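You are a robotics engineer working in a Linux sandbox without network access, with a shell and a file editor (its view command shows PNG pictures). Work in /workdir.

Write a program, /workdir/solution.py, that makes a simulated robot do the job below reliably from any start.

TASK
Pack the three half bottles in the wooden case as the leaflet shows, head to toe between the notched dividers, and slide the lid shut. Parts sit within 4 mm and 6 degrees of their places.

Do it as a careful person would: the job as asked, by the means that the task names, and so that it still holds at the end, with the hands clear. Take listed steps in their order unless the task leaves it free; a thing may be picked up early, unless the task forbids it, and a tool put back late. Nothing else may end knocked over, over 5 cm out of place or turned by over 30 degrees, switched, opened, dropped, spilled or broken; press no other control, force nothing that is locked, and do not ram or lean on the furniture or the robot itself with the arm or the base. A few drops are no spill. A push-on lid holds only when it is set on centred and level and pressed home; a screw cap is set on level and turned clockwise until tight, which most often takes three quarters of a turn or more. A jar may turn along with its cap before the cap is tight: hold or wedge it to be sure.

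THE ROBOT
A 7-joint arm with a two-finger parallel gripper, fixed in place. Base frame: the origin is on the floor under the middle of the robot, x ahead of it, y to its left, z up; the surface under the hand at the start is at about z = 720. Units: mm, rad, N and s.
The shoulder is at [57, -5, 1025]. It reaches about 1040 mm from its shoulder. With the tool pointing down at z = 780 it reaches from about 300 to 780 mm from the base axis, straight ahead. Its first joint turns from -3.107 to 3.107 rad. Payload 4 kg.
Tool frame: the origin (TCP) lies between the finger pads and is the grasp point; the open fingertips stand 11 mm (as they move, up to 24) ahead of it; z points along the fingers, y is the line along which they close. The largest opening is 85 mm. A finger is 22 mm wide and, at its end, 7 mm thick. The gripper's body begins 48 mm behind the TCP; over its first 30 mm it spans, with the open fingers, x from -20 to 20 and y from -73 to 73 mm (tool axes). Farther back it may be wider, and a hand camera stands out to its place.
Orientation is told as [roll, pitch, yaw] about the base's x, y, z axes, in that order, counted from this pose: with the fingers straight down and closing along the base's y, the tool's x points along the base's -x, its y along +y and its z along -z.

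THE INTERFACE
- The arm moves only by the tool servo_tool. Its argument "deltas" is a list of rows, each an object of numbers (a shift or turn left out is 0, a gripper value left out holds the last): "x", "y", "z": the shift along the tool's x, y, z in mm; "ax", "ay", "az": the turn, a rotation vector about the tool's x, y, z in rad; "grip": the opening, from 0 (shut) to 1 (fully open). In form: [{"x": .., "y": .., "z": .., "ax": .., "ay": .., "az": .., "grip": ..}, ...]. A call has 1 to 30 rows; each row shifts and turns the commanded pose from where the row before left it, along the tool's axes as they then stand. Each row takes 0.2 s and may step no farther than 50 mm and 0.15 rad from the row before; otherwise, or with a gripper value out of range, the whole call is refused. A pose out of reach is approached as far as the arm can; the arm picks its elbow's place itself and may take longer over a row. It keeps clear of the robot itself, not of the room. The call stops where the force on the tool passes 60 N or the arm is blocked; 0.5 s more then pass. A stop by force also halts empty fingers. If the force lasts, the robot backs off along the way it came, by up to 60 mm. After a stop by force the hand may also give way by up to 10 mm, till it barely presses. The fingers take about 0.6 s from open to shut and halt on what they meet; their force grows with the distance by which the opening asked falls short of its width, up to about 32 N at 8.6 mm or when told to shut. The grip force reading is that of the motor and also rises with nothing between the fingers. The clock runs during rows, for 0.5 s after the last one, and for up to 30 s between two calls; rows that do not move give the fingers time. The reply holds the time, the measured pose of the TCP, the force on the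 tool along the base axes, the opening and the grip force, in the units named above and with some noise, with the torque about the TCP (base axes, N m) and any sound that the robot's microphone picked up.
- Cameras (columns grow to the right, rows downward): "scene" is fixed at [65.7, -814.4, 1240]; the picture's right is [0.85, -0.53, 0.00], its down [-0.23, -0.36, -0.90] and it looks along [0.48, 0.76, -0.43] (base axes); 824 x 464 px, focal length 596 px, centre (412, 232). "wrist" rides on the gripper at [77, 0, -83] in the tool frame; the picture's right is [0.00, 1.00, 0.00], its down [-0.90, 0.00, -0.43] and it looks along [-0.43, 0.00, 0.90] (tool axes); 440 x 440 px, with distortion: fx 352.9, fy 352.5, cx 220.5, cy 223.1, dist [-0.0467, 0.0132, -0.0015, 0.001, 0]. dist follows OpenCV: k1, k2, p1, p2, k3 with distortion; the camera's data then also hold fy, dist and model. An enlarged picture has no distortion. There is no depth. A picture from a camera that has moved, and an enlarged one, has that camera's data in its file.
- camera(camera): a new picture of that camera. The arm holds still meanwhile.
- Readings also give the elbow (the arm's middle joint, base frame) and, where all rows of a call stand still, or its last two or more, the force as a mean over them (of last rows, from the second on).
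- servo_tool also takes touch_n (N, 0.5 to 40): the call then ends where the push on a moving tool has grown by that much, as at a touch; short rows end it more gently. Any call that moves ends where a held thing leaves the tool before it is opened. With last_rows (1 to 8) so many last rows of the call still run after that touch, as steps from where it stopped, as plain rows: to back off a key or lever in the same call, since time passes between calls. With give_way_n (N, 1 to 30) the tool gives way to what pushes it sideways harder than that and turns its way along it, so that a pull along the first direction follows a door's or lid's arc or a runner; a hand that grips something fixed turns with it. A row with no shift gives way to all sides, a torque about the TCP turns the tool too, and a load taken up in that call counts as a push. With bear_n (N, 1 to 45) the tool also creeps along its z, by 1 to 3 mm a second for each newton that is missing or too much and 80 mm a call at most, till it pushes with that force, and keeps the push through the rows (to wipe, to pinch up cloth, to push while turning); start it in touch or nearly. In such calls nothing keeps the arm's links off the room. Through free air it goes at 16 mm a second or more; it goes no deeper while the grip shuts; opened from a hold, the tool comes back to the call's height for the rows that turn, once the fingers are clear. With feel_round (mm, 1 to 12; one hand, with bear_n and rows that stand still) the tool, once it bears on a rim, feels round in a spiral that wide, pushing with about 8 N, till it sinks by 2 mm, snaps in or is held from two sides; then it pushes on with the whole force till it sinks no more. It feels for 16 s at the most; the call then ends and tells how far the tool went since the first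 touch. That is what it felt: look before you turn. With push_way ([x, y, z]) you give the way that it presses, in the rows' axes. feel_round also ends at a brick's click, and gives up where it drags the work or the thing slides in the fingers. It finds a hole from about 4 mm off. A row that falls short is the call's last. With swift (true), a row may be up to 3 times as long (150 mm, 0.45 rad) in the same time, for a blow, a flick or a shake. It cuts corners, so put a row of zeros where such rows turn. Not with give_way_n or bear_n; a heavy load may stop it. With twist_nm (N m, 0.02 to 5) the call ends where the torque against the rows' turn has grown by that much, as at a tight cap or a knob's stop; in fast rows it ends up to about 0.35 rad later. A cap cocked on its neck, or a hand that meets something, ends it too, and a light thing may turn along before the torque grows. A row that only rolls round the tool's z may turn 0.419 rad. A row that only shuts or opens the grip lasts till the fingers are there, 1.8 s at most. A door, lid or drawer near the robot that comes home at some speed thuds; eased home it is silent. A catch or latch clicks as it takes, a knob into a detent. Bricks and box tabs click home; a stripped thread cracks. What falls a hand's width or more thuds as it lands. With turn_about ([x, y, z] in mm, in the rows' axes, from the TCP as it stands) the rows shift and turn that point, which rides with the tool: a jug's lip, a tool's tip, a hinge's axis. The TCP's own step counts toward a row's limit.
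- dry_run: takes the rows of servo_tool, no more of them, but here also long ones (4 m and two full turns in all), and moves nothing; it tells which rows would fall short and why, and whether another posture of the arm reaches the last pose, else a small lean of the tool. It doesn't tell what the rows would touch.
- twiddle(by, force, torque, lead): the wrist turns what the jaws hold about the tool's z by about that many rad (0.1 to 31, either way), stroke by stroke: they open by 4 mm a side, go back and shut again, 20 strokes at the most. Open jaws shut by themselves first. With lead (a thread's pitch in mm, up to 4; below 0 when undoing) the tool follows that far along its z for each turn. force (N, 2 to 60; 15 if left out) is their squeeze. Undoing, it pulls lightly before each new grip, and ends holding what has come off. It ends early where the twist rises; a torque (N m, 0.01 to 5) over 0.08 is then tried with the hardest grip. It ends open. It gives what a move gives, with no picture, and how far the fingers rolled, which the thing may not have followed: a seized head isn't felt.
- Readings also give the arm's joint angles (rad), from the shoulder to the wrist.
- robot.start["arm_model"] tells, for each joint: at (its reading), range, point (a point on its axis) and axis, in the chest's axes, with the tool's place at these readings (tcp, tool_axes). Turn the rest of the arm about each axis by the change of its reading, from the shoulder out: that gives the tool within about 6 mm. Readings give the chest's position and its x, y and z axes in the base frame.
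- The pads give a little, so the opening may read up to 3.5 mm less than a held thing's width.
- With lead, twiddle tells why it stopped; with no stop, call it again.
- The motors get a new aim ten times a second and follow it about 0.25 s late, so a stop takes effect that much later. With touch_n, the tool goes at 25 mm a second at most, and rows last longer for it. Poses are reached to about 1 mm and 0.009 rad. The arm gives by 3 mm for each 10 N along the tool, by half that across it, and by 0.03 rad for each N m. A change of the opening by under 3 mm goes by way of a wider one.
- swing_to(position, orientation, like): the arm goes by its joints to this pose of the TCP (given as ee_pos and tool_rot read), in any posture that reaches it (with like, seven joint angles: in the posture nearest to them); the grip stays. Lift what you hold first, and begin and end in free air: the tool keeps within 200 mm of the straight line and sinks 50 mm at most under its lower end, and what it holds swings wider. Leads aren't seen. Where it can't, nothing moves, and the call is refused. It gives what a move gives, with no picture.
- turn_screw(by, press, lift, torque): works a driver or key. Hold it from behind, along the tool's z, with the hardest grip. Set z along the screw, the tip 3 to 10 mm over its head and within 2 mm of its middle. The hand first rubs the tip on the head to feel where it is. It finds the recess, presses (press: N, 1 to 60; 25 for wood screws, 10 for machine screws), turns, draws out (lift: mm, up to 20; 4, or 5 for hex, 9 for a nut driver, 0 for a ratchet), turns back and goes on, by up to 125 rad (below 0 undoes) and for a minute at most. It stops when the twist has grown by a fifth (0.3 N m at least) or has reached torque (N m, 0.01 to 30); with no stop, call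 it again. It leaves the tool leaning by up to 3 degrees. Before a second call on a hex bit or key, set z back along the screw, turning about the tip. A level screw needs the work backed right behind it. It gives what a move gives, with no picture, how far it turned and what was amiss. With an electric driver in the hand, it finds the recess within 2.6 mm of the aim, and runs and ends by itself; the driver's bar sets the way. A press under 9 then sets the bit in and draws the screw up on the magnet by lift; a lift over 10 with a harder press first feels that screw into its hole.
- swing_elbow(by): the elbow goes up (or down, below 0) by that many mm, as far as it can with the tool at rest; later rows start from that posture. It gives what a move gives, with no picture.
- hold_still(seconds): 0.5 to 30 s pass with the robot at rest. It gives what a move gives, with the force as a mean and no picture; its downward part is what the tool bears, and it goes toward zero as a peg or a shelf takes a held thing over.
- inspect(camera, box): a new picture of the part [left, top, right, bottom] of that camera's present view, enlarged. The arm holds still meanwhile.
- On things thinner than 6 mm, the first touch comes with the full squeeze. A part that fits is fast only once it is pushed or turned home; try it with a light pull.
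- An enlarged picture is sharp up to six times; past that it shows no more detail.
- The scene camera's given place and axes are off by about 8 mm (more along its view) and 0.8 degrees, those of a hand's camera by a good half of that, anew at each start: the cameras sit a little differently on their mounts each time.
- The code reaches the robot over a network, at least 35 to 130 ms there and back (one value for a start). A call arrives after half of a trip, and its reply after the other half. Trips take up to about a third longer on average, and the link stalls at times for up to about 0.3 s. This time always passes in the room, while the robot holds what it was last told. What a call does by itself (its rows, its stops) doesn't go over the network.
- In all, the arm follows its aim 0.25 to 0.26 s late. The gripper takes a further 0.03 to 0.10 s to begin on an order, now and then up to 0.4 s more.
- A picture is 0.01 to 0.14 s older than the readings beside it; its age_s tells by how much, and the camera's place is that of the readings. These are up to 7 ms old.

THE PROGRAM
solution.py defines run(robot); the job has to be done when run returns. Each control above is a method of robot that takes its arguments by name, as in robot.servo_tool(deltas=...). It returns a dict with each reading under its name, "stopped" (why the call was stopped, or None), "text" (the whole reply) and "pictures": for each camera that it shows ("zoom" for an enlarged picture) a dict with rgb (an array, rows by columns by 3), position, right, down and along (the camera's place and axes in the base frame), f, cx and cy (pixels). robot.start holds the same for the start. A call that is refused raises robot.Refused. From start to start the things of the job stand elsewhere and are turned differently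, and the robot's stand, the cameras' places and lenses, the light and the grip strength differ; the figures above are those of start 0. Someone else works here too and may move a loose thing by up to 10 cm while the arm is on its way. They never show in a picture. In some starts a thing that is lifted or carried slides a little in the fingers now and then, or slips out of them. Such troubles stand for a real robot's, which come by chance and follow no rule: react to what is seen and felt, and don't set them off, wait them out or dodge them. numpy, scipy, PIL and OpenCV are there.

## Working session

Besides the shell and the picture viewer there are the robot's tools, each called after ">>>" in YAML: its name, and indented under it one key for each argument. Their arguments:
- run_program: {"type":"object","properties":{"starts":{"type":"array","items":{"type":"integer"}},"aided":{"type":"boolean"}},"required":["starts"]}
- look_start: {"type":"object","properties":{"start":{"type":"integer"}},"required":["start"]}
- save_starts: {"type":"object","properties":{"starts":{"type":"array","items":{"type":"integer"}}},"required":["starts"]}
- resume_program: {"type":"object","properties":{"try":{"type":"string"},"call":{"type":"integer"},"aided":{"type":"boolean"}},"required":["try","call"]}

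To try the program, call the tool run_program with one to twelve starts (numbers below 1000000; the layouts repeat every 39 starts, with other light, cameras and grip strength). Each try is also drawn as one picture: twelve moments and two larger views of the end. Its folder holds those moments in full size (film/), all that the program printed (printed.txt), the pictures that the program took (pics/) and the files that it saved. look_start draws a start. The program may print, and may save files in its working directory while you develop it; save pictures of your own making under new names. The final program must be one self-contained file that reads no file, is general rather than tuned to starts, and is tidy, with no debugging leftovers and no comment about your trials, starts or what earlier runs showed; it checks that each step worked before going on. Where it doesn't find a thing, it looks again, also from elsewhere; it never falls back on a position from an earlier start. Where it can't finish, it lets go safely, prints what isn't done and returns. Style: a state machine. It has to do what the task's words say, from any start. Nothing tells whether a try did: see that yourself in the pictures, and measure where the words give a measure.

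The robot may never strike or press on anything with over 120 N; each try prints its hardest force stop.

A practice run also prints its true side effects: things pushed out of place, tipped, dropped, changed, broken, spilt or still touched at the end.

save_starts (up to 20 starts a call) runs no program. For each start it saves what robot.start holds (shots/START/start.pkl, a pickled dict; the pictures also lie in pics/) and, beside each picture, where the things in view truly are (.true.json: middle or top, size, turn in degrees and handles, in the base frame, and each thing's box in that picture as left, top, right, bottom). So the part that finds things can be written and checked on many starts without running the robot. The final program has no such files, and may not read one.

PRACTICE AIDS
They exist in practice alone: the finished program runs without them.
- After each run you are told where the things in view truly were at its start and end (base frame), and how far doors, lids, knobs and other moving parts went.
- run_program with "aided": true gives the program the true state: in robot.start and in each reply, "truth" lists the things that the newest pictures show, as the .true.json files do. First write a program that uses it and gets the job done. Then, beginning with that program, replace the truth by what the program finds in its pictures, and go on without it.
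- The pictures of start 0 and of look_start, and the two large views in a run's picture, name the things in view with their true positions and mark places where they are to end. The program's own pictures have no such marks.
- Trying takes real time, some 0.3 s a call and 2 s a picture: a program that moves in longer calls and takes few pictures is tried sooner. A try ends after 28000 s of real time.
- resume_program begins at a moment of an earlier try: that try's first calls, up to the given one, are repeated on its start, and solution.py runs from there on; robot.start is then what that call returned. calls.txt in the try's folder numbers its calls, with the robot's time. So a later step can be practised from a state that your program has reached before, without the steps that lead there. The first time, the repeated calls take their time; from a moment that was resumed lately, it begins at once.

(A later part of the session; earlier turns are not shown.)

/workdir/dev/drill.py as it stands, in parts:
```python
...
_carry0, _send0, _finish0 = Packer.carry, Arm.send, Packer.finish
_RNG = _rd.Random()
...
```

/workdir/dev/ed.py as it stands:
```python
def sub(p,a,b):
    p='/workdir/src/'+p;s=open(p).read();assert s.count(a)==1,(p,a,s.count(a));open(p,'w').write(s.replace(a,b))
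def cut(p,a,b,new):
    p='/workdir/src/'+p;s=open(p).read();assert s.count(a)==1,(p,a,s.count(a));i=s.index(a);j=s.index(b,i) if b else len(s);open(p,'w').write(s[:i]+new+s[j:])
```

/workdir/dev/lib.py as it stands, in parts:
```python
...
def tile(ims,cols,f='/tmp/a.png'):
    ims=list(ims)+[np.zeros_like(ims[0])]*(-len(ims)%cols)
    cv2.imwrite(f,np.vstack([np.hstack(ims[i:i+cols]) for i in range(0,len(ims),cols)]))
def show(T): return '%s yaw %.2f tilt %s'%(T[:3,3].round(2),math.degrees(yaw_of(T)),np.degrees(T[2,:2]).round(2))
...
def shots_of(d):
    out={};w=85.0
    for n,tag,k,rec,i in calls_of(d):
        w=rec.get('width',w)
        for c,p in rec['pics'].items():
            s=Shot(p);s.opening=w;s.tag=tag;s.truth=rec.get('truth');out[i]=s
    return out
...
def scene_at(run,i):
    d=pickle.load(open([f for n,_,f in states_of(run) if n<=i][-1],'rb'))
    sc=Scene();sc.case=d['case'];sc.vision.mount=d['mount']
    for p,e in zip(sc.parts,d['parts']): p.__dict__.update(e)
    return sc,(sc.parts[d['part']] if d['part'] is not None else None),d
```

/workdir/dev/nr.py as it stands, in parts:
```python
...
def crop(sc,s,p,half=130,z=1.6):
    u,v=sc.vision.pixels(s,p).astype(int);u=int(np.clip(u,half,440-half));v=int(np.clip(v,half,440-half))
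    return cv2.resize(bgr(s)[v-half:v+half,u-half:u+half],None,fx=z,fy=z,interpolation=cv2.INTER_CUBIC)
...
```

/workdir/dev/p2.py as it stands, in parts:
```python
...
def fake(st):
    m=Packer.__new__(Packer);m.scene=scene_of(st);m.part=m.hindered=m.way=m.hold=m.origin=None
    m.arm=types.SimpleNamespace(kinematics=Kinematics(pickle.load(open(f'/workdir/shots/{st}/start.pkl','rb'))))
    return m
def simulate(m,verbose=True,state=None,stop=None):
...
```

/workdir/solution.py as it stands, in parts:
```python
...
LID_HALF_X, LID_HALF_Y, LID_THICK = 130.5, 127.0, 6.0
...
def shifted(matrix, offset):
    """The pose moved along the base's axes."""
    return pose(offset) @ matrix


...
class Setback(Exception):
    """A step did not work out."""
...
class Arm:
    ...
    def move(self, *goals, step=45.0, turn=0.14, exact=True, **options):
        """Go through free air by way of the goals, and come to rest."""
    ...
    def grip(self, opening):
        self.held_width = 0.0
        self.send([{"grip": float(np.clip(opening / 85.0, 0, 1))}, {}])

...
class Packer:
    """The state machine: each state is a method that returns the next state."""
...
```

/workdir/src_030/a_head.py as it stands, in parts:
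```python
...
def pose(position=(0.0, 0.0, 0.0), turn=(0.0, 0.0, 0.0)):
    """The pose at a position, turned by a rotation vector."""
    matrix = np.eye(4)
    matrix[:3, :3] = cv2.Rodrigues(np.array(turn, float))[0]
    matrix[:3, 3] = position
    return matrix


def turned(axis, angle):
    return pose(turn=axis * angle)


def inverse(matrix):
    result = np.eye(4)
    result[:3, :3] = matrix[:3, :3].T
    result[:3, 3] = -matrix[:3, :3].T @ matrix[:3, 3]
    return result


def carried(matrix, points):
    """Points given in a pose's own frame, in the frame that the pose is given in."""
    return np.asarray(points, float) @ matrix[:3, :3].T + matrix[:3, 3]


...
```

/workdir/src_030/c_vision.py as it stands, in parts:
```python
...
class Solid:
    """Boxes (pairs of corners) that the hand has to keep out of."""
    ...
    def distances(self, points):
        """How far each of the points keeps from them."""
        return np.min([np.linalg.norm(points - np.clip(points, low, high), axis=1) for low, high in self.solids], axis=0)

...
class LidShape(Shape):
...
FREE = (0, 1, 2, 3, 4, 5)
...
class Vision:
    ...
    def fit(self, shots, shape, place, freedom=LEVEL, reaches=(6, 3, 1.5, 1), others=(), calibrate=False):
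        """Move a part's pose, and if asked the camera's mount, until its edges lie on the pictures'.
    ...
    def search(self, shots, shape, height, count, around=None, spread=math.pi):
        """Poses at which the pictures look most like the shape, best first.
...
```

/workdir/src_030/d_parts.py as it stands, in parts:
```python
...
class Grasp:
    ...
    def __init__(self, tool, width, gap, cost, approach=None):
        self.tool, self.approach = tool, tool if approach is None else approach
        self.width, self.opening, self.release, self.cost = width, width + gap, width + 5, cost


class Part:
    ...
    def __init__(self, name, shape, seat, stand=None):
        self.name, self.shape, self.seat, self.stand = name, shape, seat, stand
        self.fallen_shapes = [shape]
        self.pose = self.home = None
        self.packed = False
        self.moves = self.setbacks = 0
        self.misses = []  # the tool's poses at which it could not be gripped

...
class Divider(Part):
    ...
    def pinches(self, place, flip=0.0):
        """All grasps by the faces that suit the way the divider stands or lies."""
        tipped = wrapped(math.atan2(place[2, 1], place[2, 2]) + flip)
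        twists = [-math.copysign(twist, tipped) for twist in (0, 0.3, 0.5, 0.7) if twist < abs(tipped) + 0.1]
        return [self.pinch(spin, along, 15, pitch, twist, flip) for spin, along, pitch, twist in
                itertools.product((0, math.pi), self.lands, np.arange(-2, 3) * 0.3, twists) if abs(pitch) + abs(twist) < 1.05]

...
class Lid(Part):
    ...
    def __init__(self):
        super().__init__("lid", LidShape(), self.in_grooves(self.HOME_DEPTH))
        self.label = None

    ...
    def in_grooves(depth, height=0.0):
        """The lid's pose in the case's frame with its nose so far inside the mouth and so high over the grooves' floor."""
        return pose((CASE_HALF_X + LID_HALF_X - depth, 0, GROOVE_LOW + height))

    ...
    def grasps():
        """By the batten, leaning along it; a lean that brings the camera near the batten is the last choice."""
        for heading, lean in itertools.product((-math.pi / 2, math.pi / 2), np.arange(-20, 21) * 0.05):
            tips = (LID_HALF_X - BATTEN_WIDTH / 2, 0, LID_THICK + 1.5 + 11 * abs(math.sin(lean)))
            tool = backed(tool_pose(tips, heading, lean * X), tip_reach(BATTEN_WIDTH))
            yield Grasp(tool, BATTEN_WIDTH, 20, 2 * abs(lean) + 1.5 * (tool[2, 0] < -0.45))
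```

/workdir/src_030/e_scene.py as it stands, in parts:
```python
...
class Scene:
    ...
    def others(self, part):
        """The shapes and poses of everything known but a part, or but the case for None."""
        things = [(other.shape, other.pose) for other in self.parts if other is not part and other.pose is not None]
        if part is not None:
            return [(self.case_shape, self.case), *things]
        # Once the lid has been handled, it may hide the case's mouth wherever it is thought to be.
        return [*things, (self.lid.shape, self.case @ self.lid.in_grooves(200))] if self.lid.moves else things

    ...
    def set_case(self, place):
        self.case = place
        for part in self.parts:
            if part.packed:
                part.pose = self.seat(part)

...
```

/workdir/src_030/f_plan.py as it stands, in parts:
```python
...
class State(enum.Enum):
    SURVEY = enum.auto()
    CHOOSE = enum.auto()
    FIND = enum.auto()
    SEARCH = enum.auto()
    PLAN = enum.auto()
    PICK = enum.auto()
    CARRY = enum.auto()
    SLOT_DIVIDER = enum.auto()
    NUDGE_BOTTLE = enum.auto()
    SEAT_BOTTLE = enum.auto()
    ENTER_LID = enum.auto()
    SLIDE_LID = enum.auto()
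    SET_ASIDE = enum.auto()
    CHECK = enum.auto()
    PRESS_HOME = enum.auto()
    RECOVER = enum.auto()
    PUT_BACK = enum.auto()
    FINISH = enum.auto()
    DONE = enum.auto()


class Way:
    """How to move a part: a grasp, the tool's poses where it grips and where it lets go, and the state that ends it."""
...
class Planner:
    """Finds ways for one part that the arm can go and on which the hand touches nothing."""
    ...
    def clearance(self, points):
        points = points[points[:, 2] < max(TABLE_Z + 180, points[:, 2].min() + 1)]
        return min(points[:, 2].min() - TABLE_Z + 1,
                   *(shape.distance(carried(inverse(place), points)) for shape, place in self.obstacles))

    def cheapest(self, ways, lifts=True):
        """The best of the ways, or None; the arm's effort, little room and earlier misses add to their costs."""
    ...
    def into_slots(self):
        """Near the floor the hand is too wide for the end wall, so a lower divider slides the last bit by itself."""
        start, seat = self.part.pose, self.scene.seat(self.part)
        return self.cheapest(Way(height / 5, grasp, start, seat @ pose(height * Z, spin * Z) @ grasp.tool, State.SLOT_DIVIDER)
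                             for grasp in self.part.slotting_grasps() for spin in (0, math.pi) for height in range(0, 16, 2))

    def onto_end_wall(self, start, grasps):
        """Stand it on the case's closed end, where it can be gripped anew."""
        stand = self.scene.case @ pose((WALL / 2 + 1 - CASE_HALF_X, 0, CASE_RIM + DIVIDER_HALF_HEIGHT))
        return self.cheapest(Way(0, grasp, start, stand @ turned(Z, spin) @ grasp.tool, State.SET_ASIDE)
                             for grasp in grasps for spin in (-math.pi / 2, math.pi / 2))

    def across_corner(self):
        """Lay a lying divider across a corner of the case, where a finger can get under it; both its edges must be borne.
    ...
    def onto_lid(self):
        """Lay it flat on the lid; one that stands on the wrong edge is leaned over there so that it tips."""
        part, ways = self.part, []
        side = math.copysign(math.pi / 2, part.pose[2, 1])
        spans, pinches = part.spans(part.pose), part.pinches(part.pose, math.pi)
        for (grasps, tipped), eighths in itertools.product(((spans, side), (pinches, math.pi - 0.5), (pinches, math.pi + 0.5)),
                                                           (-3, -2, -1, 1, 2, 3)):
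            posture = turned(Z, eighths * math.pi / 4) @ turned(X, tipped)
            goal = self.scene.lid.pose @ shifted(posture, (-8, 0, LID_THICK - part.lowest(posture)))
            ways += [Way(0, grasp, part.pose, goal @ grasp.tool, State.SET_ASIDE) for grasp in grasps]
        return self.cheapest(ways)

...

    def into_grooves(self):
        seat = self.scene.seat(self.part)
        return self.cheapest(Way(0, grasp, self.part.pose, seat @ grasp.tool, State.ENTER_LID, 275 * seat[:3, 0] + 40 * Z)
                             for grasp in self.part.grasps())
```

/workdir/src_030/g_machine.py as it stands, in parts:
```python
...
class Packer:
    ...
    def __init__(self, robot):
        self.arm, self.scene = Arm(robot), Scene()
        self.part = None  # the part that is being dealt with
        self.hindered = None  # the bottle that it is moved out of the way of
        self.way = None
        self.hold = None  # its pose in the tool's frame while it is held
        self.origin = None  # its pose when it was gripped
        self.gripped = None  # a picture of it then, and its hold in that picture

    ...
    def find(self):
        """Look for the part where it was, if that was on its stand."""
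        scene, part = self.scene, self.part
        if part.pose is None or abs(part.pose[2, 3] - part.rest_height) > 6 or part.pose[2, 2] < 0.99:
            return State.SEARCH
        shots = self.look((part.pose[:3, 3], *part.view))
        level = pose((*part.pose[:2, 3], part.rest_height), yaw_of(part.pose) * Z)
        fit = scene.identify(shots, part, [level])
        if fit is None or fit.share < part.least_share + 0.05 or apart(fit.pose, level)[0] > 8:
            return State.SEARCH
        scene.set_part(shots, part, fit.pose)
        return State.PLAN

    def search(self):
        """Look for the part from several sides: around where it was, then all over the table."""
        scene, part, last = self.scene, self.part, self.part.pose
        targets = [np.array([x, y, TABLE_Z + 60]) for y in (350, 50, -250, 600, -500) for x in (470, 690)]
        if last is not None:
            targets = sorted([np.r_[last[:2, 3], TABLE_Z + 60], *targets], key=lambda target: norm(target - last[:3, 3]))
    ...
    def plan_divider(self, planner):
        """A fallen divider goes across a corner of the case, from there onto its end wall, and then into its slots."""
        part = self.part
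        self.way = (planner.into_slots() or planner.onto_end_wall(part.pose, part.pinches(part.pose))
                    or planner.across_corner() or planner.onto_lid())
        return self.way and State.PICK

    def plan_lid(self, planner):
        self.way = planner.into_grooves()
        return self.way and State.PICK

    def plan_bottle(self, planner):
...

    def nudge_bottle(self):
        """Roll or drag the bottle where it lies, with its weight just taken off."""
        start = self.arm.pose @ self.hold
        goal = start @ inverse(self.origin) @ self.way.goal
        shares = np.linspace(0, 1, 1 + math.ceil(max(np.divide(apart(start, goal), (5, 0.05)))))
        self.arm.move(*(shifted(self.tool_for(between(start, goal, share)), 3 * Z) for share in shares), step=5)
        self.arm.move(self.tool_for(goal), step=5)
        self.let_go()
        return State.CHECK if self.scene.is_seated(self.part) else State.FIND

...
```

View /tmp/a.png

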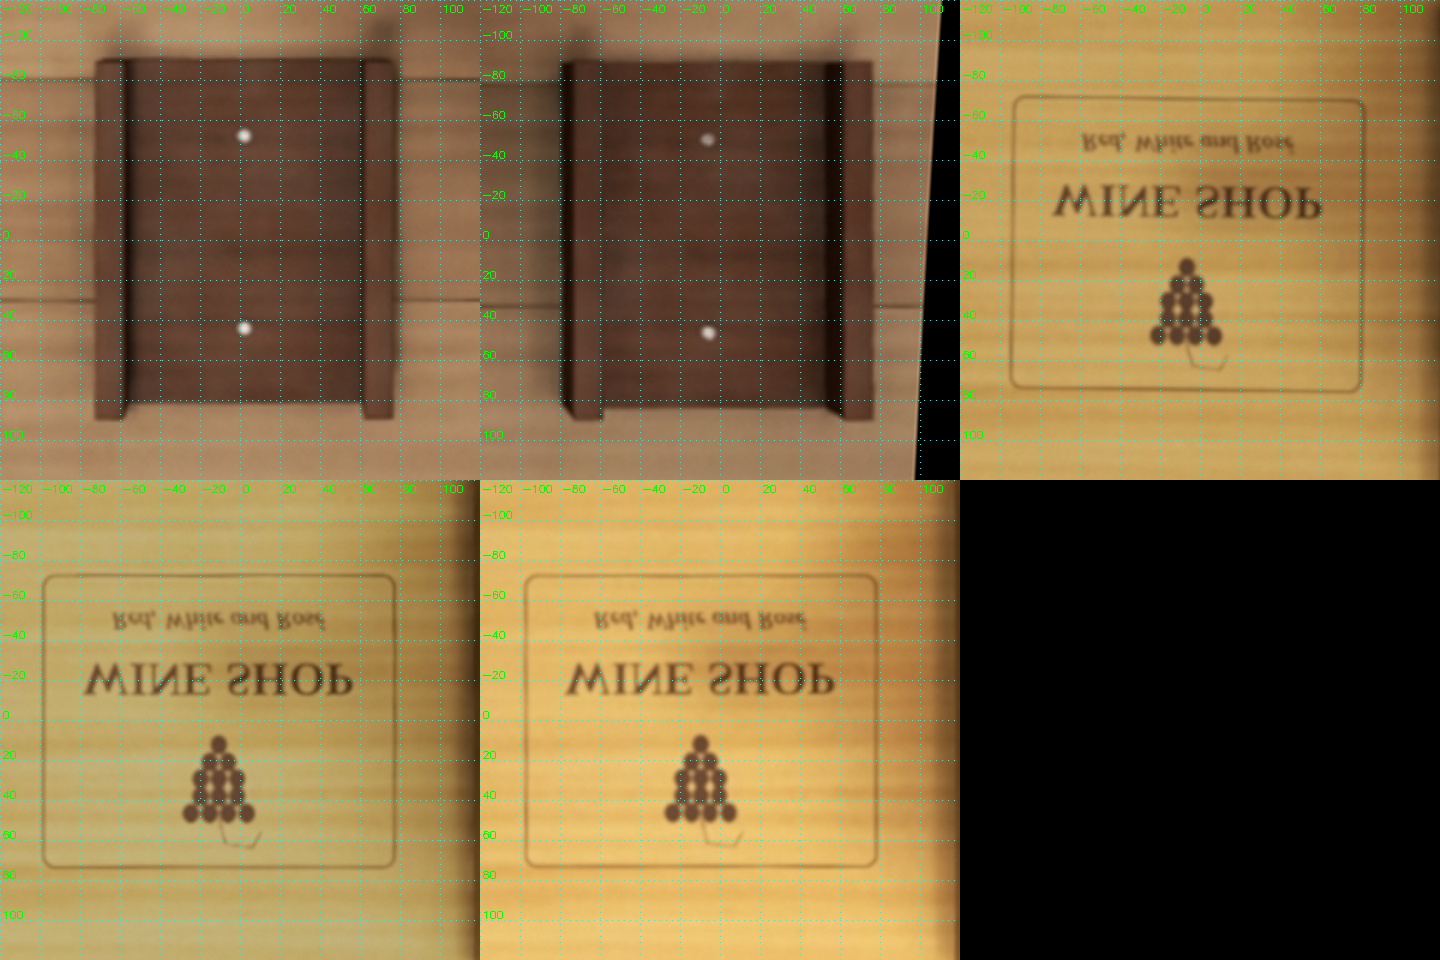

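```bash
cd /workdir; sed -i 's/NUDGE_BOTTLE/NUDGE/g; s/def nudge_bottle/def nudge/' src/*.py dev/p2.py dev/drill.py dev/drop.py; python3 - <<'E'
exec(open('dev/ed.py').read())
sub('d_parts.py','''        super().__init__("lid", LidShape(), self.in_grooves(self.HOME_DEPTH))''',
'''        stand = Solid([((-73, -90, -26), (77, 90, -20)), ((-73, -90, -26), (-59, 90, 0)), ((62, -90, -26), (77, 90, 0))])
        super().__init__("lid", LidShape(), self.in_grooves(self.HOME_DEPTH), stand)''')
sub('e_scene.py','Once the lid has been handled,','Once the lid has been carried,')
sub('e_scene.py','if self.lid.moves else things','if self.lid.moves >= 1 else things')
sub('f_plan.py','''    def into_grooves(self):
        seat = self.scene.seat(self.part)
        return self.cheapest(Way(0, grasp, self.part.pose, seat @ grasp.tool, State.ENTER_LID, 275 * seat[:3, 0] + 40 * Z)
                             for grasp in self.part.grasps())
''','''    def into_grooves(self, start):
        seat = self.scene.seat(self.part)
        return self.cheapest(Way(0, grasp, start, seat @ grasp.tool, State.ENTER_LID, 275 * seat[:3, 0] + 40 * Z)
                             for grasp in self.part.grasps())

    def drawn_aside(self, divider):
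        """Draw it over its stand, away from a divider that has fallen beside it."""
        lid, ways = self.part, []

        def gap(place):
            return np.minimum(lid.shape.distances(carried(inverse(place) @ divider.pose, divider.core)), 55).mean()

        for goal in (lid.home @ pose(shift) for shift in (50 * Y, -50 * Y, 30 * Y, -30 * Y, 30 * X)):
            helps = gap(goal) > gap(lid.pose) + 7 and self.clearance(carried(goal, lid.shape.points[:, :3])) > 4
            if helps and self.into_grooves(goal):
                ways += [Way(-gap(goal) / 10, grasp, lid.pose, goal @ grasp.tool, State.NUDGE) for grasp in lid.grasps()]
        return self.cheapest(ways, lifts=False)
''')
sub('g_machine.py','''        part = self.part
        self.way = (planner.into_slots() or planner.onto_end_wall(part.pose, part.pinches(part.pose))
                    or planner.across_corner() or planner.onto_lid())
        return self.way and State.PICK

    def plan_lid(self, planner):
        self.way = planner.into_grooves()
        return self.way and State.PICK
''','''        scene, part = self.scene, self.part
        self.way = (planner.into_slots() or planner.onto_end_wall(part.pose, part.pinches(part.pose))
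                    or planner.across_corner() or planner.onto_lid())
        if self.way is None and Planner(self.arm.kinematics, scene, scene.lid).drawn_aside(part):
            part.moves += 1
            self.part, self.hindered = scene.lid, part
            return State.FIND
        return self.way and State.PICK

    def plan_lid(self, planner):
        if self.hindered:
            self.way = planner.drawn_aside(self.hindered)
            return State.PICK if self.way else State.CHOOSE
        self.way = planner.into_grooves(self.part.pose)
        return self.way and State.PICK
''')
sub('g_machine.py','the bottle that it is moved out of the way of','the part that it is moved out of the way of')
sub('g_machine.py','"""Roll or drag the bottle where it lies,','"""Roll or drag the part where it lies,')
E
cat > dev/nr3.py <<'E'
exec(open('/workdir/dev/p2.py').read())
from multiprocessing import Pool
def one(a):
    st,dy,dx,tip,yaw,z=a
    m=fake(st);sc=m.scene
    for p in sc.parts[:6]: p.packed=True
    sc.set_case(sc.case);part=m.part=sc.parts[6]
    part.pose=sc.lid.pose@pose((dx,dy,z-746),yaw*Z)@turned(X,tip)
    return a,simulate(m,False,State.PLAN)
A=[(st,-131,3,math.pi,0,739) for st in (9,0,2,8,26,29,12,10)]
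A+=[(st,dy,0,tip,0,z) for st in (9,8) for dy,tip,z in ((-131,0,739),(-140,0,739),(-125,1.571,724),(-125,-1.571,724),(-112,1.571,724),(-112,-1.571,724),(-138,1.2,731),(-138,-1.94,731),(-138,-1.2,731),(-138,1.94,731),(-137,-0.5,739))]
with Pool(4) as P:
    for a,r in P.imap(one,A): print(a,r,flush=True)
E
nproc; time OMP_NUM_THREADS=1 python3 dev/nr3.py
```

```text
2
(9, -131, 3, 3.141592653589793, 0, 739) lid~ upp* upp* upp* up0 lid | FINISH 50s
(0, -131, 3, 3.141592653589793, 0, 739) lid~ upp* upp* upp* up0 lid | FINISH 49s
(2, -131, 3, 3.141592653589793, 0, 739) lid~ upp* upp* upp* up0 lid | FINISH 35s
(8, -131, 3, 3.141592653589793, 0, 739) lid~ upp* upp* upp* up0 lid | FINISH 33s
(26, -131, 3, 3.141592653589793, 0, 739) lid~ upp* upp* upp* up0 lid | FINISH 42s
(29, -131, 3, 3.141592653589793, 0, 739) lid~ upp* upp* upp* up0 lid | FINISH 54s
(12, -131, 3, 3.141592653589793, 0, 739) lid~ upp* upp* upp* up0 lid | FINISH 57s
(10, -131, 3, 3.141592653589793, 0, 739) lid~ upp* upp* upp* up0 lid | FINISH 52s
(9, -131, 0, 0, 0, 739) lid~ up0 lid | FINISH 19s
(9, -140, 0, 0, 0, 739) lid~ up0 lid | FINISH 16s
(9, -125, 0, 1.571, 0, 724) lid~ upp* upp* up0 lid | FINISH 39s
(9, -125, 0, -1.571, 0, 724) lid~ upp* upp* up0 lid | FINISH 39s
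(9, -112, 0, 1.571, 0, 724) lid~ upp* upp* up0 lid | FINISH 41s
(9, -112, 0, -1.571, 0, 724) lid~ NONE(upper pale divider) | PLAN 21s
(9, -138, 0, 1.2, 0, 731) upp* upp* up0 lid | FINISH 26s
(9, -138, 0, -1.94, 0, 731) lid~ upp* upp* up0 lid | FINISH 48s
(9, -138, 0, -1.2, 0, 731) lid~ upp* upp* up0 lid | FINISH 44s
(9, -138, 0, 1.94, 0, 731) lid~ upp* upp* up0 lid | FINISH 49s
(9, -137, 0, -0.5, 0, 739) upp* upp* up0 lid | FINISH 22s
(8, -131, 0, 0, 0, 739) lid~ up0 lid | FINISH 11s
(8, -140, 0, 0, 0, 739) lid~ up0 lid | FINISH 12s
(8, -125, 0, 1.571, 0, 724) lid~ upp* upp* up0 lid | FINISH 25s
(8, -125, 0, -1.571, 0, 724) lid~ upp* upp* up0 lid | FINISH 24s
(8, -112, 0, 1.571, 0, 724) lid~ upp* upp* up0 lid | FINISH 24s
(8, -112, 0, -1.571, 0, 724) lid~ NONE(upper pale divider) | PLAN 13s
(8, -138, 0, 1.2, 0, 731) upp* upp* up0 lid | FINISH 13s
(8, -138, 0, -1.94, 0, 731) lid~ upp* upp* up0 lid | FINISH 26s
(8, -138, 0, -1.2, 0, 731) lid~ upp* upp* up0 lid | FINISH 23s
(8, -138, 0, 1.94, 0, 731) lid~ upp* upp* up0 lid | FINISH 31s
(8, -137, 0, -0.5, 0, 739) upp* upp* up0 lid | FINISH 8s
real	4m20.492s
user	8m26.396s
sys	0m0.220s
```

```bash
cd /workdir; python3 - <<'E'
exec(open('dev/ed.py').read())
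sub('f_plan.py','(50 * Y, -50 * Y, 30 * Y, -30 * Y, 30 * X)','(58 * Y, -58 * Y, 35 * Y, -35 * Y, 30 * X)')
sub('f_plan.py','''"""Lay it flat on the lid; one that stands on the wrong edge is leaned over there so that it tips."""
        part, ways = self.part, []
''','''"""Lay it flat on the lid, over the lid's stand; one that stands on the wrong edge is leaned over so that it tips."""
        part, lid, ways = self.part, self.scene.lid, []
        aside = 0.7 * (inverse(lid.pose) @ lid.home)[1, 3]
''')
sub('f_plan.py','goal = self.scene.lid.pose @ shifted(posture, (-8, 0, LID_THICK','goal = lid.pose @ shifted(posture, (-8, aside, LID_THICK')
E
cat > dev/drill_e.py <<'E'
_DO, _DROP = [1, 6, 7], []
E
cat dev/drill.py >> dev/drill_e.py; cat >> dev/drill_e.py <<'E'
def _carry2(self):
    if self.scene.parts.index(self.part) == 6 and not getattr(self.part, 'tried', 0):
        self.part.tried = 1
        arm = self.arm
        up = shifted(arm.pose, 32 * Z)
        dx, tw = _RNG.uniform(26, 36), _RNG.choice([0, 0, 0.25, -0.25, -0.4])
        goal = shifted(up, dx * X); goal[:3, :3] = (turned(Y, tw) @ goal)[:3, :3]
        arm.move(up, goal, step=8)
        arm.grip(24)
        raise Setback('(test drop %.0f %.2f)' % (dx, tw))
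    return _carry0(self)
Packer.carry = _carry2
E
cat dev/mk.sh; dev/mk.sh dev/drill_e.py
```

```text
#!/bin/bash
# mk.sh [try call] [extra.py]
cd /workdir
R=None; if [ -n "$2" ]; then R="('$1', $2)"; X=$3; else X=$1; fi
(cat src/*.py dev/log.py; echo "_RESUME = $R"; [ -n "$X" ] && cat $X) > solution.py; python3 -m py_compile solution.py
```

>>> run_program:
  starts: [9,8,2,12,26,10,0,19]
  aided: true

```text
start 9: the program ran to its end; ended at 417 s after 194 calls; force stops 0; side effects: none; picture: runs/031_start9/film.png
truly, at the start (base frame, mm): wooden case middle [541.0, -7.0, 769.0], turned -96.0 degrees; wide notched divider middle [410.0, 300.0, 745.0], turned -90.0 degrees; wide notched divider middle [450.0, 300.0, 745.0], turned -90.0 degrees; narrow notched divider middle [410.0, -300.0, 745.0], turned -90.0 degrees; narrow notched divider middle [450.0, -300.0, 745.0], turned -90.0 degrees; red wine half bottle middle [684.0, 300.0, 763.0], turned 180.0 degrees; white wine half bottle middle [610.0, 300.0, 763.0], turned 0.0 degrees; rose wine half bottle middle [536.0, 300.0, 763.0], turned 180.0 degrees; sliding lid middle [617.0, -314.0, 757.0], turned -90.0 degrees
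truly, at the end (base frame, mm): wooden case middle [542.0, 5.0, 769.0], turned -96.0 degrees; wide notched divider middle [410.0, 300.0, 745.0], turned -90.0 degrees; wide notched divider middle [450.0, 300.0, 745.0], turned -90.0 degrees; red wine half bottle middle [684.0, 300.0, 763.0], turned 180.0 degrees; white wine half bottle middle [610.0, 300.0, 763.0], turned 0.0 degrees; rose wine half bottle middle [536.0, 300.0, 763.0], turned 180.0 degrees; sliding lid middle [542.0, 0.0, 814.0], turned -96.0 degrees
carry, upper pale divider: (test drop 32 0.00)
RESULT 1:ok/1.0/0 6:ok/3.0/1 7:ok/2.3/0
The case is packed and shut.

start 8: the program ran to its end; ended at 559 s after 259 calls; force stops 0; side effects: none; picture: runs/031_start8/film.png
truly, at the start (base frame, mm): wooden case middle [687.0, -6.0, 769.0], turned -93.0 degrees; wide notched divider middle [510.0, 300.0, 745.0], turned -90.0 degrees; wide notched divider middle [550.0, 300.0, 745.0], turned -90.0 degrees; narrow notched divider middle [510.0, -300.0, 745.0], turned -90.0 degrees; narrow notched divider middle [550.0, -300.0, 745.0], turned -90.0 degrees; red wine half bottle middle [784.0, 300.0, 763.0], turned 180.0 degrees; white wine half bottle middle [710.0, 300.0, 763.0], turned 0.0 degrees; rose wine half bottle middle [636.0, 300.0, 763.0], turned 180.0 degrees; sliding lid middle [717.0, -314.0, 757.0], turned -90.0 degrees
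truly, at the end (base frame, mm): wooden case middle [687.0, -5.0, 769.0], turned -93.0 degrees; wide notched divider middle [510.0, 300.0, 745.0], turned -90.0 degrees; wide notched divider middle [550.0, 300.0, 745.0], turned -90.0 degrees; red wine half bottle middle [784.0, 300.0, 763.0], turned 180.0 degrees; white wine half bottle middle [710.0, 300.0, 763.0], turned 0.0 degrees; rose wine half bottle middle [636.0, 300.0, 763.0], turned 180.0 degrees; sliding lid middle [688.0, -11.0, 814.0], turned -93.0 degrees; leaflet middle [955.0, 99.0, 853.0], turned -93.0 degrees
carry, upper pale divider: (test drop 27 -0.40)
RESULT 1:ok/1.0/0 6:ok/5.0/1 7:ok/1.3/0
The case is packed and shut.

start 2: the program ran to its end; ended at 388 s after 172 calls; force stops 0; side effects: none; picture: runs/031_start2/film.png
truly, at the start (base frame, mm): wooden case middle [685.0, 51.0, 769.0], turned -95.0 degrees; wide notched divider middle [510.0, 350.0, 745.0], turned -90.0 degrees; wide notched divider middle [550.0, 350.0, 745.0], turned -90.0 degrees; narrow notched divider middle [510.0, -250.0, 745.0], turned -90.0 degrees; narrow notched divider middle [550.0, -250.0, 745.0], turned -90.0 degrees; red wine half bottle middle [784.0, 350.0, 763.0], turned 180.0 degrees; white wine half bottle middle [710.0, 350.0, 763.0], turned 0.0 degrees; rose wine half bottle middle [636.0, 350.0, 763.0], turned 180.0 degrees; sliding lid middle [717.0, -264.0, 757.0], turned -90.0 degrees
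truly, at the end (base frame, mm): wooden case middle [686.0, 53.0, 769.0], turned -95.0 degrees; wide notched divider middle [510.0, 350.0, 745.0], turned -90.0 degrees; wide notched divider middle [550.0, 350.0, 745.0], turned -90.0 degrees; red wine half bottle middle [784.0, 350.0, 763.0], turned 180.0 degrees; white wine half bottle middle [710.0, 350.0, 763.0], turned 0.0 degrees; rose wine half bottle middle [636.0, 350.0, 763.0], turned 180.0 degrees; sliding lid middle [686.0, 48.0, 814.0], turned -95.0 degrees; leaflet middle [983.0, 147.0, 853.0], turned -92.0 degrees
carry, upper pale divider: (test drop 35 0.25)
RESULT 1:ok/1.0/0 6:ok/3.0/1 7:ok/1.3/0
The case is packed and shut.

start 12: the program ran to its end; ended at 586 s after 244 calls; force stops 0; side effects: none; picture: runs/031_start12/film.png
truly, at the start (base frame, mm): wooden case middle [517.0, 62.0, 769.0], turned -90.0 degrees; wide notched divider middle [360.0, 350.0, 745.0], turned -90.0 degrees; wide notched divider middle [400.0, 350.0, 745.0], turned -90.0 degrees; narrow notched divider middle [360.0, -250.0, 745.0], turned -90.0 degrees; narrow notched divider middle [400.0, -250.0, 745.0], turned -90.0 degrees; red wine half bottle middle [634.0, 350.0, 763.0], turned 180.0 degrees; white wine half bottle middle [560.0, 350.0, 763.0], turned 0.0 degrees; rose wine half bottle middle [486.0, 350.0, 763.0], turned 180.0 degrees; sliding lid middle [567.0, -264.0, 757.0], turned -90.0 degrees
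truly, at the end (base frame, mm): wooden case middle [516.0, 68.0, 769.0], turned -91.0 degrees; wide notched divider middle [360.0, 350.0, 745.0], turned -90.0 degrees; wide notched divider middle [400.0, 350.0, 745.0], turned -90.0 degrees; red wine half bottle middle [634.0, 350.0, 763.0], turned 180.0 degrees; white wine half bottle middle [560.0, 350.0, 763.0], turned 0.0 degrees; rose wine half bottle middle [486.0, 350.0, 763.0], turned 180.0 degrees; sliding lid middle [517.0, 62.0, 814.0], turned -91.0 degrees; leaflet middle [825.0, 53.0, 853.0], turned -90.0 degrees
carry, upper pale divider: (test drop 34 -0.25)
RESULT 1:ok/1.0/0 6:ok/4.0/1 7:ok/2.0/0
The case is packed and shut.

start 26: the program ran to its end; ended at 382 s after 148 calls; force stops 0; side effects: none; picture: runs/031_start26/film.png
truly, at the start (base frame, mm): wooden case middle [544.0, 108.0, 769.0], turned 87.0 degrees; wide notched divider middle [410.0, 400.0, 745.0], turned -90.0 degrees; wide notched divider middle [450.0, 400.0, 745.0], turned -90.0 degrees; narrow notched divider middle [410.0, -200.0, 745.0], turned -90.0 degrees; narrow notched divider middle [450.0, -200.0, 745.0], turned -90.0 degrees; red wine half bottle middle [684.0, 400.0, 763.0], turned 180.0 degrees; white wine half bottle middle [610.0, 400.0, 763.0], turned 0.0 degrees; rose wine half bottle middle [536.0, 400.0, 763.0], turned 180.0 degrees; sliding lid middle [617.0, -214.0, 757.0], turned -90.0 degrees
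truly, at the end (base frame, mm): wooden case middle [544.0, 108.0, 769.0], turned 87.0 degrees; narrow notched divider middle [549.0, 187.0, 745.0], turned 177.0 degrees; narrow notched divider middle [479.0, -199.0, 739.0], turned -90.0 degrees; red wine half bottle middle [684.0, 400.0, 763.0], turned 180.0 degrees; white wine half bottle middle [610.0, 400.0, 763.0], turned 0.0 degrees; rose wine half bottle middle [536.0, 400.0, 763.0], turned 180.0 degrees; sliding lid middle [617.0, -214.0, 757.0], turned -90.0 degrees
carry, upper pale divider: (test drop 29 0.00)
plan, upper pale divider: there is no room to grip it
pick, upper pale divider: it has moved
pick, upper pale divider: it has moved
pick, upper pale divider: it has moved
pick, upper pale divider: it has moved
pick, upper pale divider: it has moved
RESULT 1:ok/1.0/0 6:FAIL/1.0/7 7:FAIL/0.0/0
Not packed: upper pale divider, lid.

start 10: the program ran to its end; ended at 515 s after 227 calls; force stops 0; side effects: none; picture: runs/031_start10/film.png
truly, at the start (base frame, mm): wooden case middle [622.0, 152.0, 769.0], turned -96.0 degrees; wide notched divider middle [460.0, 450.0, 745.0], turned -90.0 degrees; wide notched divider middle [500.0, 450.0, 745.0], turned -90.0 degrees; narrow notched divider middle [460.0, -150.0, 745.0], turned -90.0 degrees; narrow notched divider middle [500.0, -150.0, 745.0], turned -90.0 degrees; red wine half bottle middle [734.0, 450.0, 763.0], turned 180.0 degrees; white wine half bottle middle [660.0, 450.0, 763.0], turned 0.0 degrees; rose wine half bottle middle [586.0, 450.0, 763.0], turned 180.0 degrees; sliding lid middle [667.0, -164.0, 757.0], turned -90.0 degrees
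truly, at the end (base frame, mm): wooden case middle [621.0, 157.0, 769.0], turned -96.0 degrees; wide notched divider middle [460.0, 450.0, 745.0], turned -90.0 degrees; wide notched divider middle [500.0, 450.0, 745.0], turned -90.0 degrees; red wine half bottle middle [734.0, 450.0, 763.0], turned 180.0 degrees; white wine half bottle middle [660.0, 450.0, 763.0], turned 0.0 degrees; rose wine half bottle middle [586.0, 450.0, 763.0], turned 180.0 degrees; sliding lid middle [620.0, 149.0, 814.0], turned -96.0 degrees; leaflet middle [916.0, 201.0, 853.0], turned -87.0 degrees
carry, upper pale divider: (test drop 36 0.25)
RESULT 1:ok/1.0/0 6:ok/4.0/1 7:ok/1.0/0
The case is packed and shut.

start 0: the program ran to its end; ended at 732 s after 325 calls; force stops 0; side effects: none; picture: runs/031_start0/film.png
truly, at the start (base frame, mm): wooden case middle [565.0, 5.0, 769.0], turned 178.0 degrees; wide notched divider middle [410.0, 300.0, 745.0], turned -90.0 degrees; wide notched divider middle [450.0, 300.0, 745.0], turned -90.0 degrees; narrow notched divider middle [410.0, -300.0, 745.0], turned -90.0 degrees; narrow notched divider middle [450.0, -300.0, 745.0], turned -90.0 degrees; red wine half bottle middle [684.0, 300.0, 763.0], turned 180.0 degrees; white wine half bottle middle [610.0, 300.0, 763.0], turned 0.0 degrees; rose wine half bottle middle [536.0, 300.0, 763.0], turned 180.0 degrees; sliding lid middle [617.0, -314.0, 757.0], turned -90.0 degrees; leaflet middle [890.0, 147.0, 853.0], turned -90.0 degrees
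truly, at the end (base frame, mm): wooden case middle [645.0, -3.0, 769.0], turned 177.0 degrees; wide notched divider middle [410.0, 300.0, 745.0], turned -90.0 degrees; wide notched divider middle [450.0, 300.0, 745.0], turned -90.0 degrees; red wine half bottle middle [684.0, 300.0, 763.0], turned 180.0 degrees; white wine half bottle middle [610.0, 300.0, 763.0], turned 0.0 degrees; rose wine half bottle middle [536.0, 300.0, 763.0], turned 180.0 degrees; sliding lid middle [639.0, -3.0, 814.0], turned 177.0 degrees; leaflet middle [890.0, 147.0, 853.0], turned -90.0 degrees
carry, upper pale divider: (test drop 33 -0.40)
enter_lid, lid: it hangs askew
check, lid: the case is not to be seen
RESULT 1:ok/1.0/0 6:ok/4.0/1 7:ok/3.0/2
The case is packed and shut.

start 19: the program ran to its end; ended at 494 s after 227 calls; force stops 0; side effects: none; picture: runs/031_start19/film.png
truly, at the start (base frame, mm): wooden case middle [643.0, 45.0, 769.0], turned -91.0 degrees; wide notched divider middle [510.0, 350.0, 745.0], turned -90.0 degrees; wide notched divider middle [550.0, 350.0, 745.0], turned -90.0 degrees; narrow notched divider middle [510.0, -250.0, 745.0], turned -90.0 degrees; narrow notched divider middle [550.0, -250.0, 745.0], turned -90.0 degrees; red wine half bottle middle [784.0, 350.0, 763.0], turned 180.0 degrees; white wine half bottle middle [710.0, 350.0, 763.0], turned 0.0 degrees; rose wine half bottle middle [636.0, 350.0, 763.0], turned 180.0 degrees; sliding lid middle [717.0, -264.0, 757.0], turned -90.0 degrees
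truly, at the end (base frame, mm): wooden case middle [643.0, 47.0, 769.0], turned -91.0 degrees; wide notched divider middle [510.0, 350.0, 745.0], turned -90.0 degrees; wide notched divider middle [550.0, 350.0, 745.0], turned -90.0 degrees; red wine half bottle middle [784.0, 350.0, 763.0], turned 180.0 degrees; white wine half bottle middle [710.0, 350.0, 763.0], turned 0.0 degrees; rose wine half bottle middle [636.0, 350.0, 763.0], turned 180.0 degrees; sliding lid middle [643.0, 42.0, 814.0], turned -91.0 degrees
carry, upper pale divider: (test drop 29 0.25)
RESULT 1:ok/1.0/0 6:ok/4.0/1 7:ok/1.0/0
The case is packed and shut.
```

```bash
cd /workdir; grep -E "^==|^!!|way " runs/031_start26/dbg.txt | sed -n '14,42p' | cut -c1-190; grep -B1 "it has moved" runs/031_start26/dbg.txt | cut -c1-200; echo; sed -n '/== FIND lid/,$p' runs/031_start0/dbg.txt | grep -E "^==|^!!|way |lid hold|fit case|tried|slid|relief|lid print" | cut -c1-170 | head -50
```

```text
== PICK upper pale divider call 53 t 125.1 real 147 cpu 22
    way SLOT_DIVIDER cost 0.55 [36.  -0.  29.5] z [-0.    0.25 -0.97] [ 0.25 -0.01 -0.97] to [548.4 188.3 782.9] yaw -3.13 tilt [-0. -0.]
== CARRY upper pale divider call 60 t 140.9 real 156 cpu 22
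!! (test drop 29 0.00)
== RECOVER upper pale divider call 62 t 144.7 real 160 cpu 22
== CHECK upper pale divider call 65 t 149.6 real 163 cpu 22
== FIND upper pale divider call 69 t 157.2 real 168 cpu 22
== SEARCH upper pale divider call 69 t 157.2 real 168 cpu 22
== PLAN upper pale divider call 81 t 183.5 real 285 cpu 50
!! there is no room to grip it
== RECOVER upper pale divider call 81 t 183.5 real 308 cpu 62
== CHECK upper pale divider call 83 t 214.7 real 324 cpu 62
== FIND upper pale divider call 87 t 221.4 real 330 cpu 62
== PLAN upper pale divider call 89 t 224.6 real 333 cpu 62
== PICK upper pale divider call 89 t 224.6 real 339 cpu 68
    way SET_ASIDE cost 2.81 [ 0.  10.9 25.5] z [ 0.7   0.   -0.72] [ 0.53  0.48 -0.7 ] to [480.   48.8 821.3] yaw -48.15 tilt [ 0.  57.3]
!! it has moved
== RECOVER upper pale divider call 93 t 243.1 real 352 cpu 68
== CHECK upper pale divider call 96 t 248.3 real 355 cpu 68
== FIND upper pale divider call 101 t 261.0 real 364 cpu 68
== PLAN upper pale divider call 103 t 264.0 real 367 cpu 68
== PICK upper pale divider call 103 t 264.0 real 373 cpu 74
    way SET_ASIDE cost 2.82 [-0.  10.9 25.5] z [ 0.7   0.   -0.72] [ 0.53  0.48 -0.7 ] to [479.8  48.6 821.3] yaw -48.12 tilt [-0.  57.3]
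!! it has moved
== RECOVER upper pale divider call 106 t 277.7 real 380 cpu 74
== CHECK upper pale divider call 109 t 282.7 real 384 cpu 74
== FIND upper pale divider call 113 t 290.2 real 390 cpu 74
== PLAN upper pale divider call 115 t 293.2 real 393 cpu 74
== PICK upper pale divider call 115 t 293.2 real 401 cpu 81
    fit upper pale divider [ 482.1 -195.3  745. ] yaw 90.27 tilt [0. 0.] share 0.00/69 wk 0.00 d [0. 0. 0.] [0. 0. 0.]
!! it has moved
--
    fit upper pale divider [ 482.1 -194.8  745. ] yaw 90.21 tilt [0. 0.] share 0.00/75 wk 0.00 d [0. 0. 0.] [0. 0. 0.]
!! it has moved
--
    fit upper pale divider [ 481.9 -195.   745. ] yaw 90.22 tilt [0. 0.] share 0.00/81 wk 0.00 d [0. 0. 0.] [0. 0. 0.]
!! it has moved
--
    fit upper pale divider [ 482.  -194.9  745. ] yaw 90.22 tilt [0. 0.] share 0.00/75 wk 0.00 d [0. 0. 0.] [0. 0. 0.]
!! it has moved
--
    fit upper pale divider [ 481.5 -194.7  745. ] yaw 90.20 tilt [0. 0.] share 0.00/70 wk 0.00 d [0. 0. 0.] [0. 0. 0.]
!! it has moved

== FIND lid call 206 t 476.9 real 545 cpu 60
== PLAN lid call 208 t 482.3 real 549 cpu 60
== PICK lid call 208 t 482.3 real 549 cpu 60
    way ENTER_LID cost 3.20 [122.5 -12.6  33.9] z [ 0.52  0.   -0.85] [-0.02 -0.52 -0.85] to [560.6   3.7 803.7] yaw 177.29 tilt [0. 0.]
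== CARRY lid call 217 t 501.8 real 562 cpu 60
== ENTER_LID lid call 219 t 506.4 real 566 cpu 60
    lid hold [  0.13  -5.77 -10.39] [-53.2   8.1   5.4] corr 0.224
!! it hangs askew
== RECOVER lid call 222 t 518.0 real 580 cpu 61
== PUT_BACK lid call 223 t 518.0 real 581 cpu 61
== CHECK lid call 247 t 567.8 real 623 cpu 61
    fit case [566.2   3.3 720.3] yaw 177.26 tilt [0. 0.] share 1.00/612 wk 0.99 d [-0.1  0.2  0. ] [ 0.  0. -0.]
    lid print 0.05 on top 0.04 gap 57
== FIND lid call 252 t 579.0 real 631 cpu 61
== SEARCH lid call 252 t 579.0 real 631 cpu 61
== PLAN lid call 260 t 595.4 real 643 cpu 62
== PICK lid call 260 t 595.4 real 643 cpu 63
    way ENTER_LID cost 3.40 [122.5 -16.5  32.7] z [ 0.68 -0.   -0.73] [-0.03 -0.68 -0.73] to [560.7   3.5 803.7] yaw 177.26 tilt [0. 0.]
== CARRY lid call 270 t 619.0 real 657 cpu 63
== ENTER_LID lid call 272 t 623.6 real 661 cpu 63
    lid hold [ 0.2  -0.43  0.31] [-0.9 -5.9 -0. ] corr 0.952
    lid hold [ 0.07 -0.17 -0.  ] [-0.8 -3.8 -0.6] corr 0.956
    tried 0 3.3 face 0 depth 16.1 False
    relief 0.40
== SLIDE_LID lid call 283 t 650.4 real 693 cpu 64
    slid from 16.3 to 63.5 False
    slid from 63.5 to 156.8 False
    slid from 156.8 to 252.4 False
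    slid from 252.4 to 265.5 False
== CHECK lid call 291 t 673.5 real 720 cpu 64
    fit case [573.2   1.  720.3] yaw 176.78 tilt [0. 0.] share 0.49/616 wk 0.05 d [-7.1  1.9  0. ] [ 0.   0.  -0.5]
    fit case [572.3   1.1 720.6] yaw -3.23 tilt [0. 0.] share 0.57/518 wk 0.03 d [0.6 0.7 0.6] [ 0.   0.  -0.8]
    fit case [628.3  -2.1 720.6] yaw -3.25 tilt [0. 0.] share 0.65/553 wk 0.27 d [-3.3 -0.1  0.6] [ 0.   0.  -0.8]
    fit case [613.4  -1.2 720.6] yaw -3.25 tilt [0. 0.] share 0.64/554 wk 0.30 d [1.8 0.9 0.6] [ 0.   0.  -0.8]
    fit case [553.8   2.2 720.8] yaw 176.64 tilt [0. 0.] share 0.59/595 wk 0.41 d [0.2 0.7 0.8] [0.  0.  0.6]
    fit case [628.3  -2.1 720.3] yaw -3.24 tilt [0. 0.] share 0.65/554 wk 0.27 d [-0. -0.  0.] [0. 0. 0.]
    fit case [626.2  -0.2 720.3] yaw 86.77 tilt [0. 0.] share 0.55/483 wk 0.25 d [ 1.8  2.2 -0. ] [0. 0. 0.]
    fit case [628.   -2.1 720.3] yaw 176.79 tilt [0. 0.] share 0.85/359 wk 0.00 d [0.3 0.  0. ] [0. 0. 0.]
    fit case [626.   -3.6 720.3] yaw -93.27 tilt [0. 0.] share 0.54/488 wk 0.26 d [ 1.7 -2.2  0. ] [ 0.  0. -0.]
    fit case [624.   -2.2 720.3] yaw 176.78 tilt [0. 0.] share 0.60/612 wk 0.09 d [4.  0.3 0. ] [ 0.  0. -0.]
    fit case [643.2  -3.3 720.4] yaw 176.78 tilt [0. 0.] share 0.99/577 wk 0.99 d [ 0.4 -0.2  0.4] [0.  0.  0.8]
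    fit case [649.9  -3.7 720.4] yaw -3.21 tilt [0. 0.] share 0.76/715 wk 0.55 d [6.4 0.1 0.4] [ 0.   0.  -0.7]
    fit case [565.5   1.1 720.6] yaw -3.23 tilt [0. 0.] share 0.60/465 wk 0.01 d [-3.1  2.   0.6] [ 0.   0.  -0.8]
    fit case [615.1  -1.7 720.6] yaw -3.24 tilt [0. 0.] share 0.53/737 wk 0.13 d [ 1.6 -0.6  0.6] [ 0.   0.  -0.8]
    fit case [643.2  -3.3 720.3] yaw 176.78 tilt [0. 0.] share 0.99/577 wk 0.99 d [-0.  0.  0.] [0. 0. 0.]
    fit case [645.1  -5.3 720.3] yaw -93.22 tilt [0. 0.] share 0.60/645 wk 0.53 d [ 1.9  2.  -0. ] [ 0.  0. -0.]
    fit case [650.   -3.7 720.3] yaw -3.21 tilt [0. 0.] share 0.76/715 wk 0.56 d [ 6.8 -0.   0. ] [0. 0. 0.]
    fit case [645.3  -1.5 720.3] yaw 86.80 tilt [0. 0.] share 0.62/639 wk 0.53 d [ 1.9 -2.  -0. ] [0. 0. 0.]
!! the case is not to be seen
== RECOVER lid call 299 t 686.9 real 733 cpu 66
```

```bash
cd /workdir; grep "lid print" runs/031_start0/dbg.txt; sed -n '/== SEARCH upper pale/,/== PLAN/p' runs/031_start26/dbg.txt | grep fit | awk '{print}' | sed 's/ d \[.*//' | python3 -c "
import sys,re,math
L=[]
for l in sys.stdin:
    s,n,w=map(float,re.search(r'share ([\d.]+)/(\d+) wk ([\d.]+)',l).groups())
    L.append((math.sqrt(n)*(.7*s+.3*w-.5),l.strip()))
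print(len(L))
for m,l in sorted(L,reverse=True)[:14]: print('%.2f'%m,l[22:])
"; sed -n '/== FIND upper pale divider call 87/,/== PLAN/p' runs/031_start26/dbg.txt | cut -c1-170; cat > /tmp/v.py <<'E'
exec(open('/workdir/dev/nr.py').read())
run='031_start26';S=shots_of(run);sc,part,d=scene_at(run,81)
print(show(part.pose),part.pose[2,2]);ids=[i for i in S if 69<i<=93];print(ids)
true=pose((479,-199,739),math.pi/2*Z)@turned(X,math.pi)
sh=[S[i] for i in ids if i<=81][-4:]
for T in (part.pose,true):
    f=sc.fit(sh,part,T,FREE,(3,2,1));print(show(f.pose),f.pose[2,2],f.share,f.seen,f.weakest,f.merit)
tile([crop(sc,S[i],true[:3,3],150,1.45) for i in ids][:8],4)
E
python3 /tmp/v.py
```

```text
    lid print 0.05 on top 0.04 gap 57
    lid print 0.85 on top 0.39 gap 73
    lid print 0.97 on top 0.50 gap 0
152
14.09   745.1] yaw -89.95 tilt [-0.1  0.1] share 0.99/837 wk 0.98
14.09   745.1] yaw -89.95 tilt [-0.1  0.1] share 0.99/837 wk 0.98
14.09   745.1] yaw -89.95 tilt [-0.1  0.1] share 0.99/837 wk 0.98
14.09   745.1] yaw -89.95 tilt [-0.1  0.1] share 0.99/837 wk 0.98
14.09   745.1] yaw -89.95 tilt [-0.1  0.1] share 0.99/837 wk 0.98
14.09   745.1] yaw -89.95 tilt [-0.1  0.1] share 0.99/837 wk 0.98
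14.09   745.1] yaw -89.95 tilt [-0.1  0.1] share 0.99/837 wk 0.98
14.09   745.1] yaw -89.95 tilt [-0.1  0.1] share 0.99/837 wk 0.98
14.09   745.1] yaw -89.95 tilt [-0.1  0.1] share 0.99/837 wk 0.98
14.09   745.1] yaw -89.95 tilt [-0.1  0.1] share 0.99/837 wk 0.98
14.08   745.1] yaw -89.95 tilt [-0.1  0.1] share 0.99/836 wk 0.98
14.08   745.1] yaw -89.95 tilt [-0.1  0.1] share 0.99/836 wk 0.98
14.07   745.1] yaw -89.95 tilt [-0.1  0.1] share 0.99/835 wk 0.98
14.07   745.1] yaw -89.95 tilt [-0.1  0.1] share 0.99/835 wk 0.98
== FIND upper pale divider call 87 t 221.4 real 330 cpu 62
      send 88 t 224.6 [ 497.6 -197.9  943.2] [0.0, 0.004, 3.138] F [0.6, 0.0, -0.6] T [0.02, 0.02, 0.0] w 85.2 0.1 q [-0.4  0.5  0.1  1.6 -0.   1.1  0.5] 
      picture, call 89
    fit upper pale divider [ 482.1 -195.3  745. ] yaw 90.27 tilt [0. 0.] share 0.95/134 wk 0.48 d [ 2.5 -2.3 -0. ] [0.  0.  0.1]
    fit upper pale divider [ 482.1 -195.3  745. ] yaw 90.27 tilt [0. 0.] share 0.95/134 wk 0.48 d [ 0. -0.  0.] [0. 0. 0.]
== PLAN upper pale divider call 89 t 224.6 real 333 cpu 62
[ 479.78 -197.8   739.19] yaw 90.19 tilt [ 0.04 -0.24] 0.9999908303778078
[73, 75, 79, 81, 82, 85, 87, 89, 93]
[ 479.78 -197.8   739.19] yaw 90.19 tilt [ 0.04 -0.24] 0.9999907915676606 0.9555555555555556 315 0.6639104802894844 6.532453056642855
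[ 480.42 -197.53  738.13] yaw 90.21 tilt [0.   1.94] -0.9994268977465739 0.6164079822616408 451 0.37690530960016927 0.9462501736879001
```

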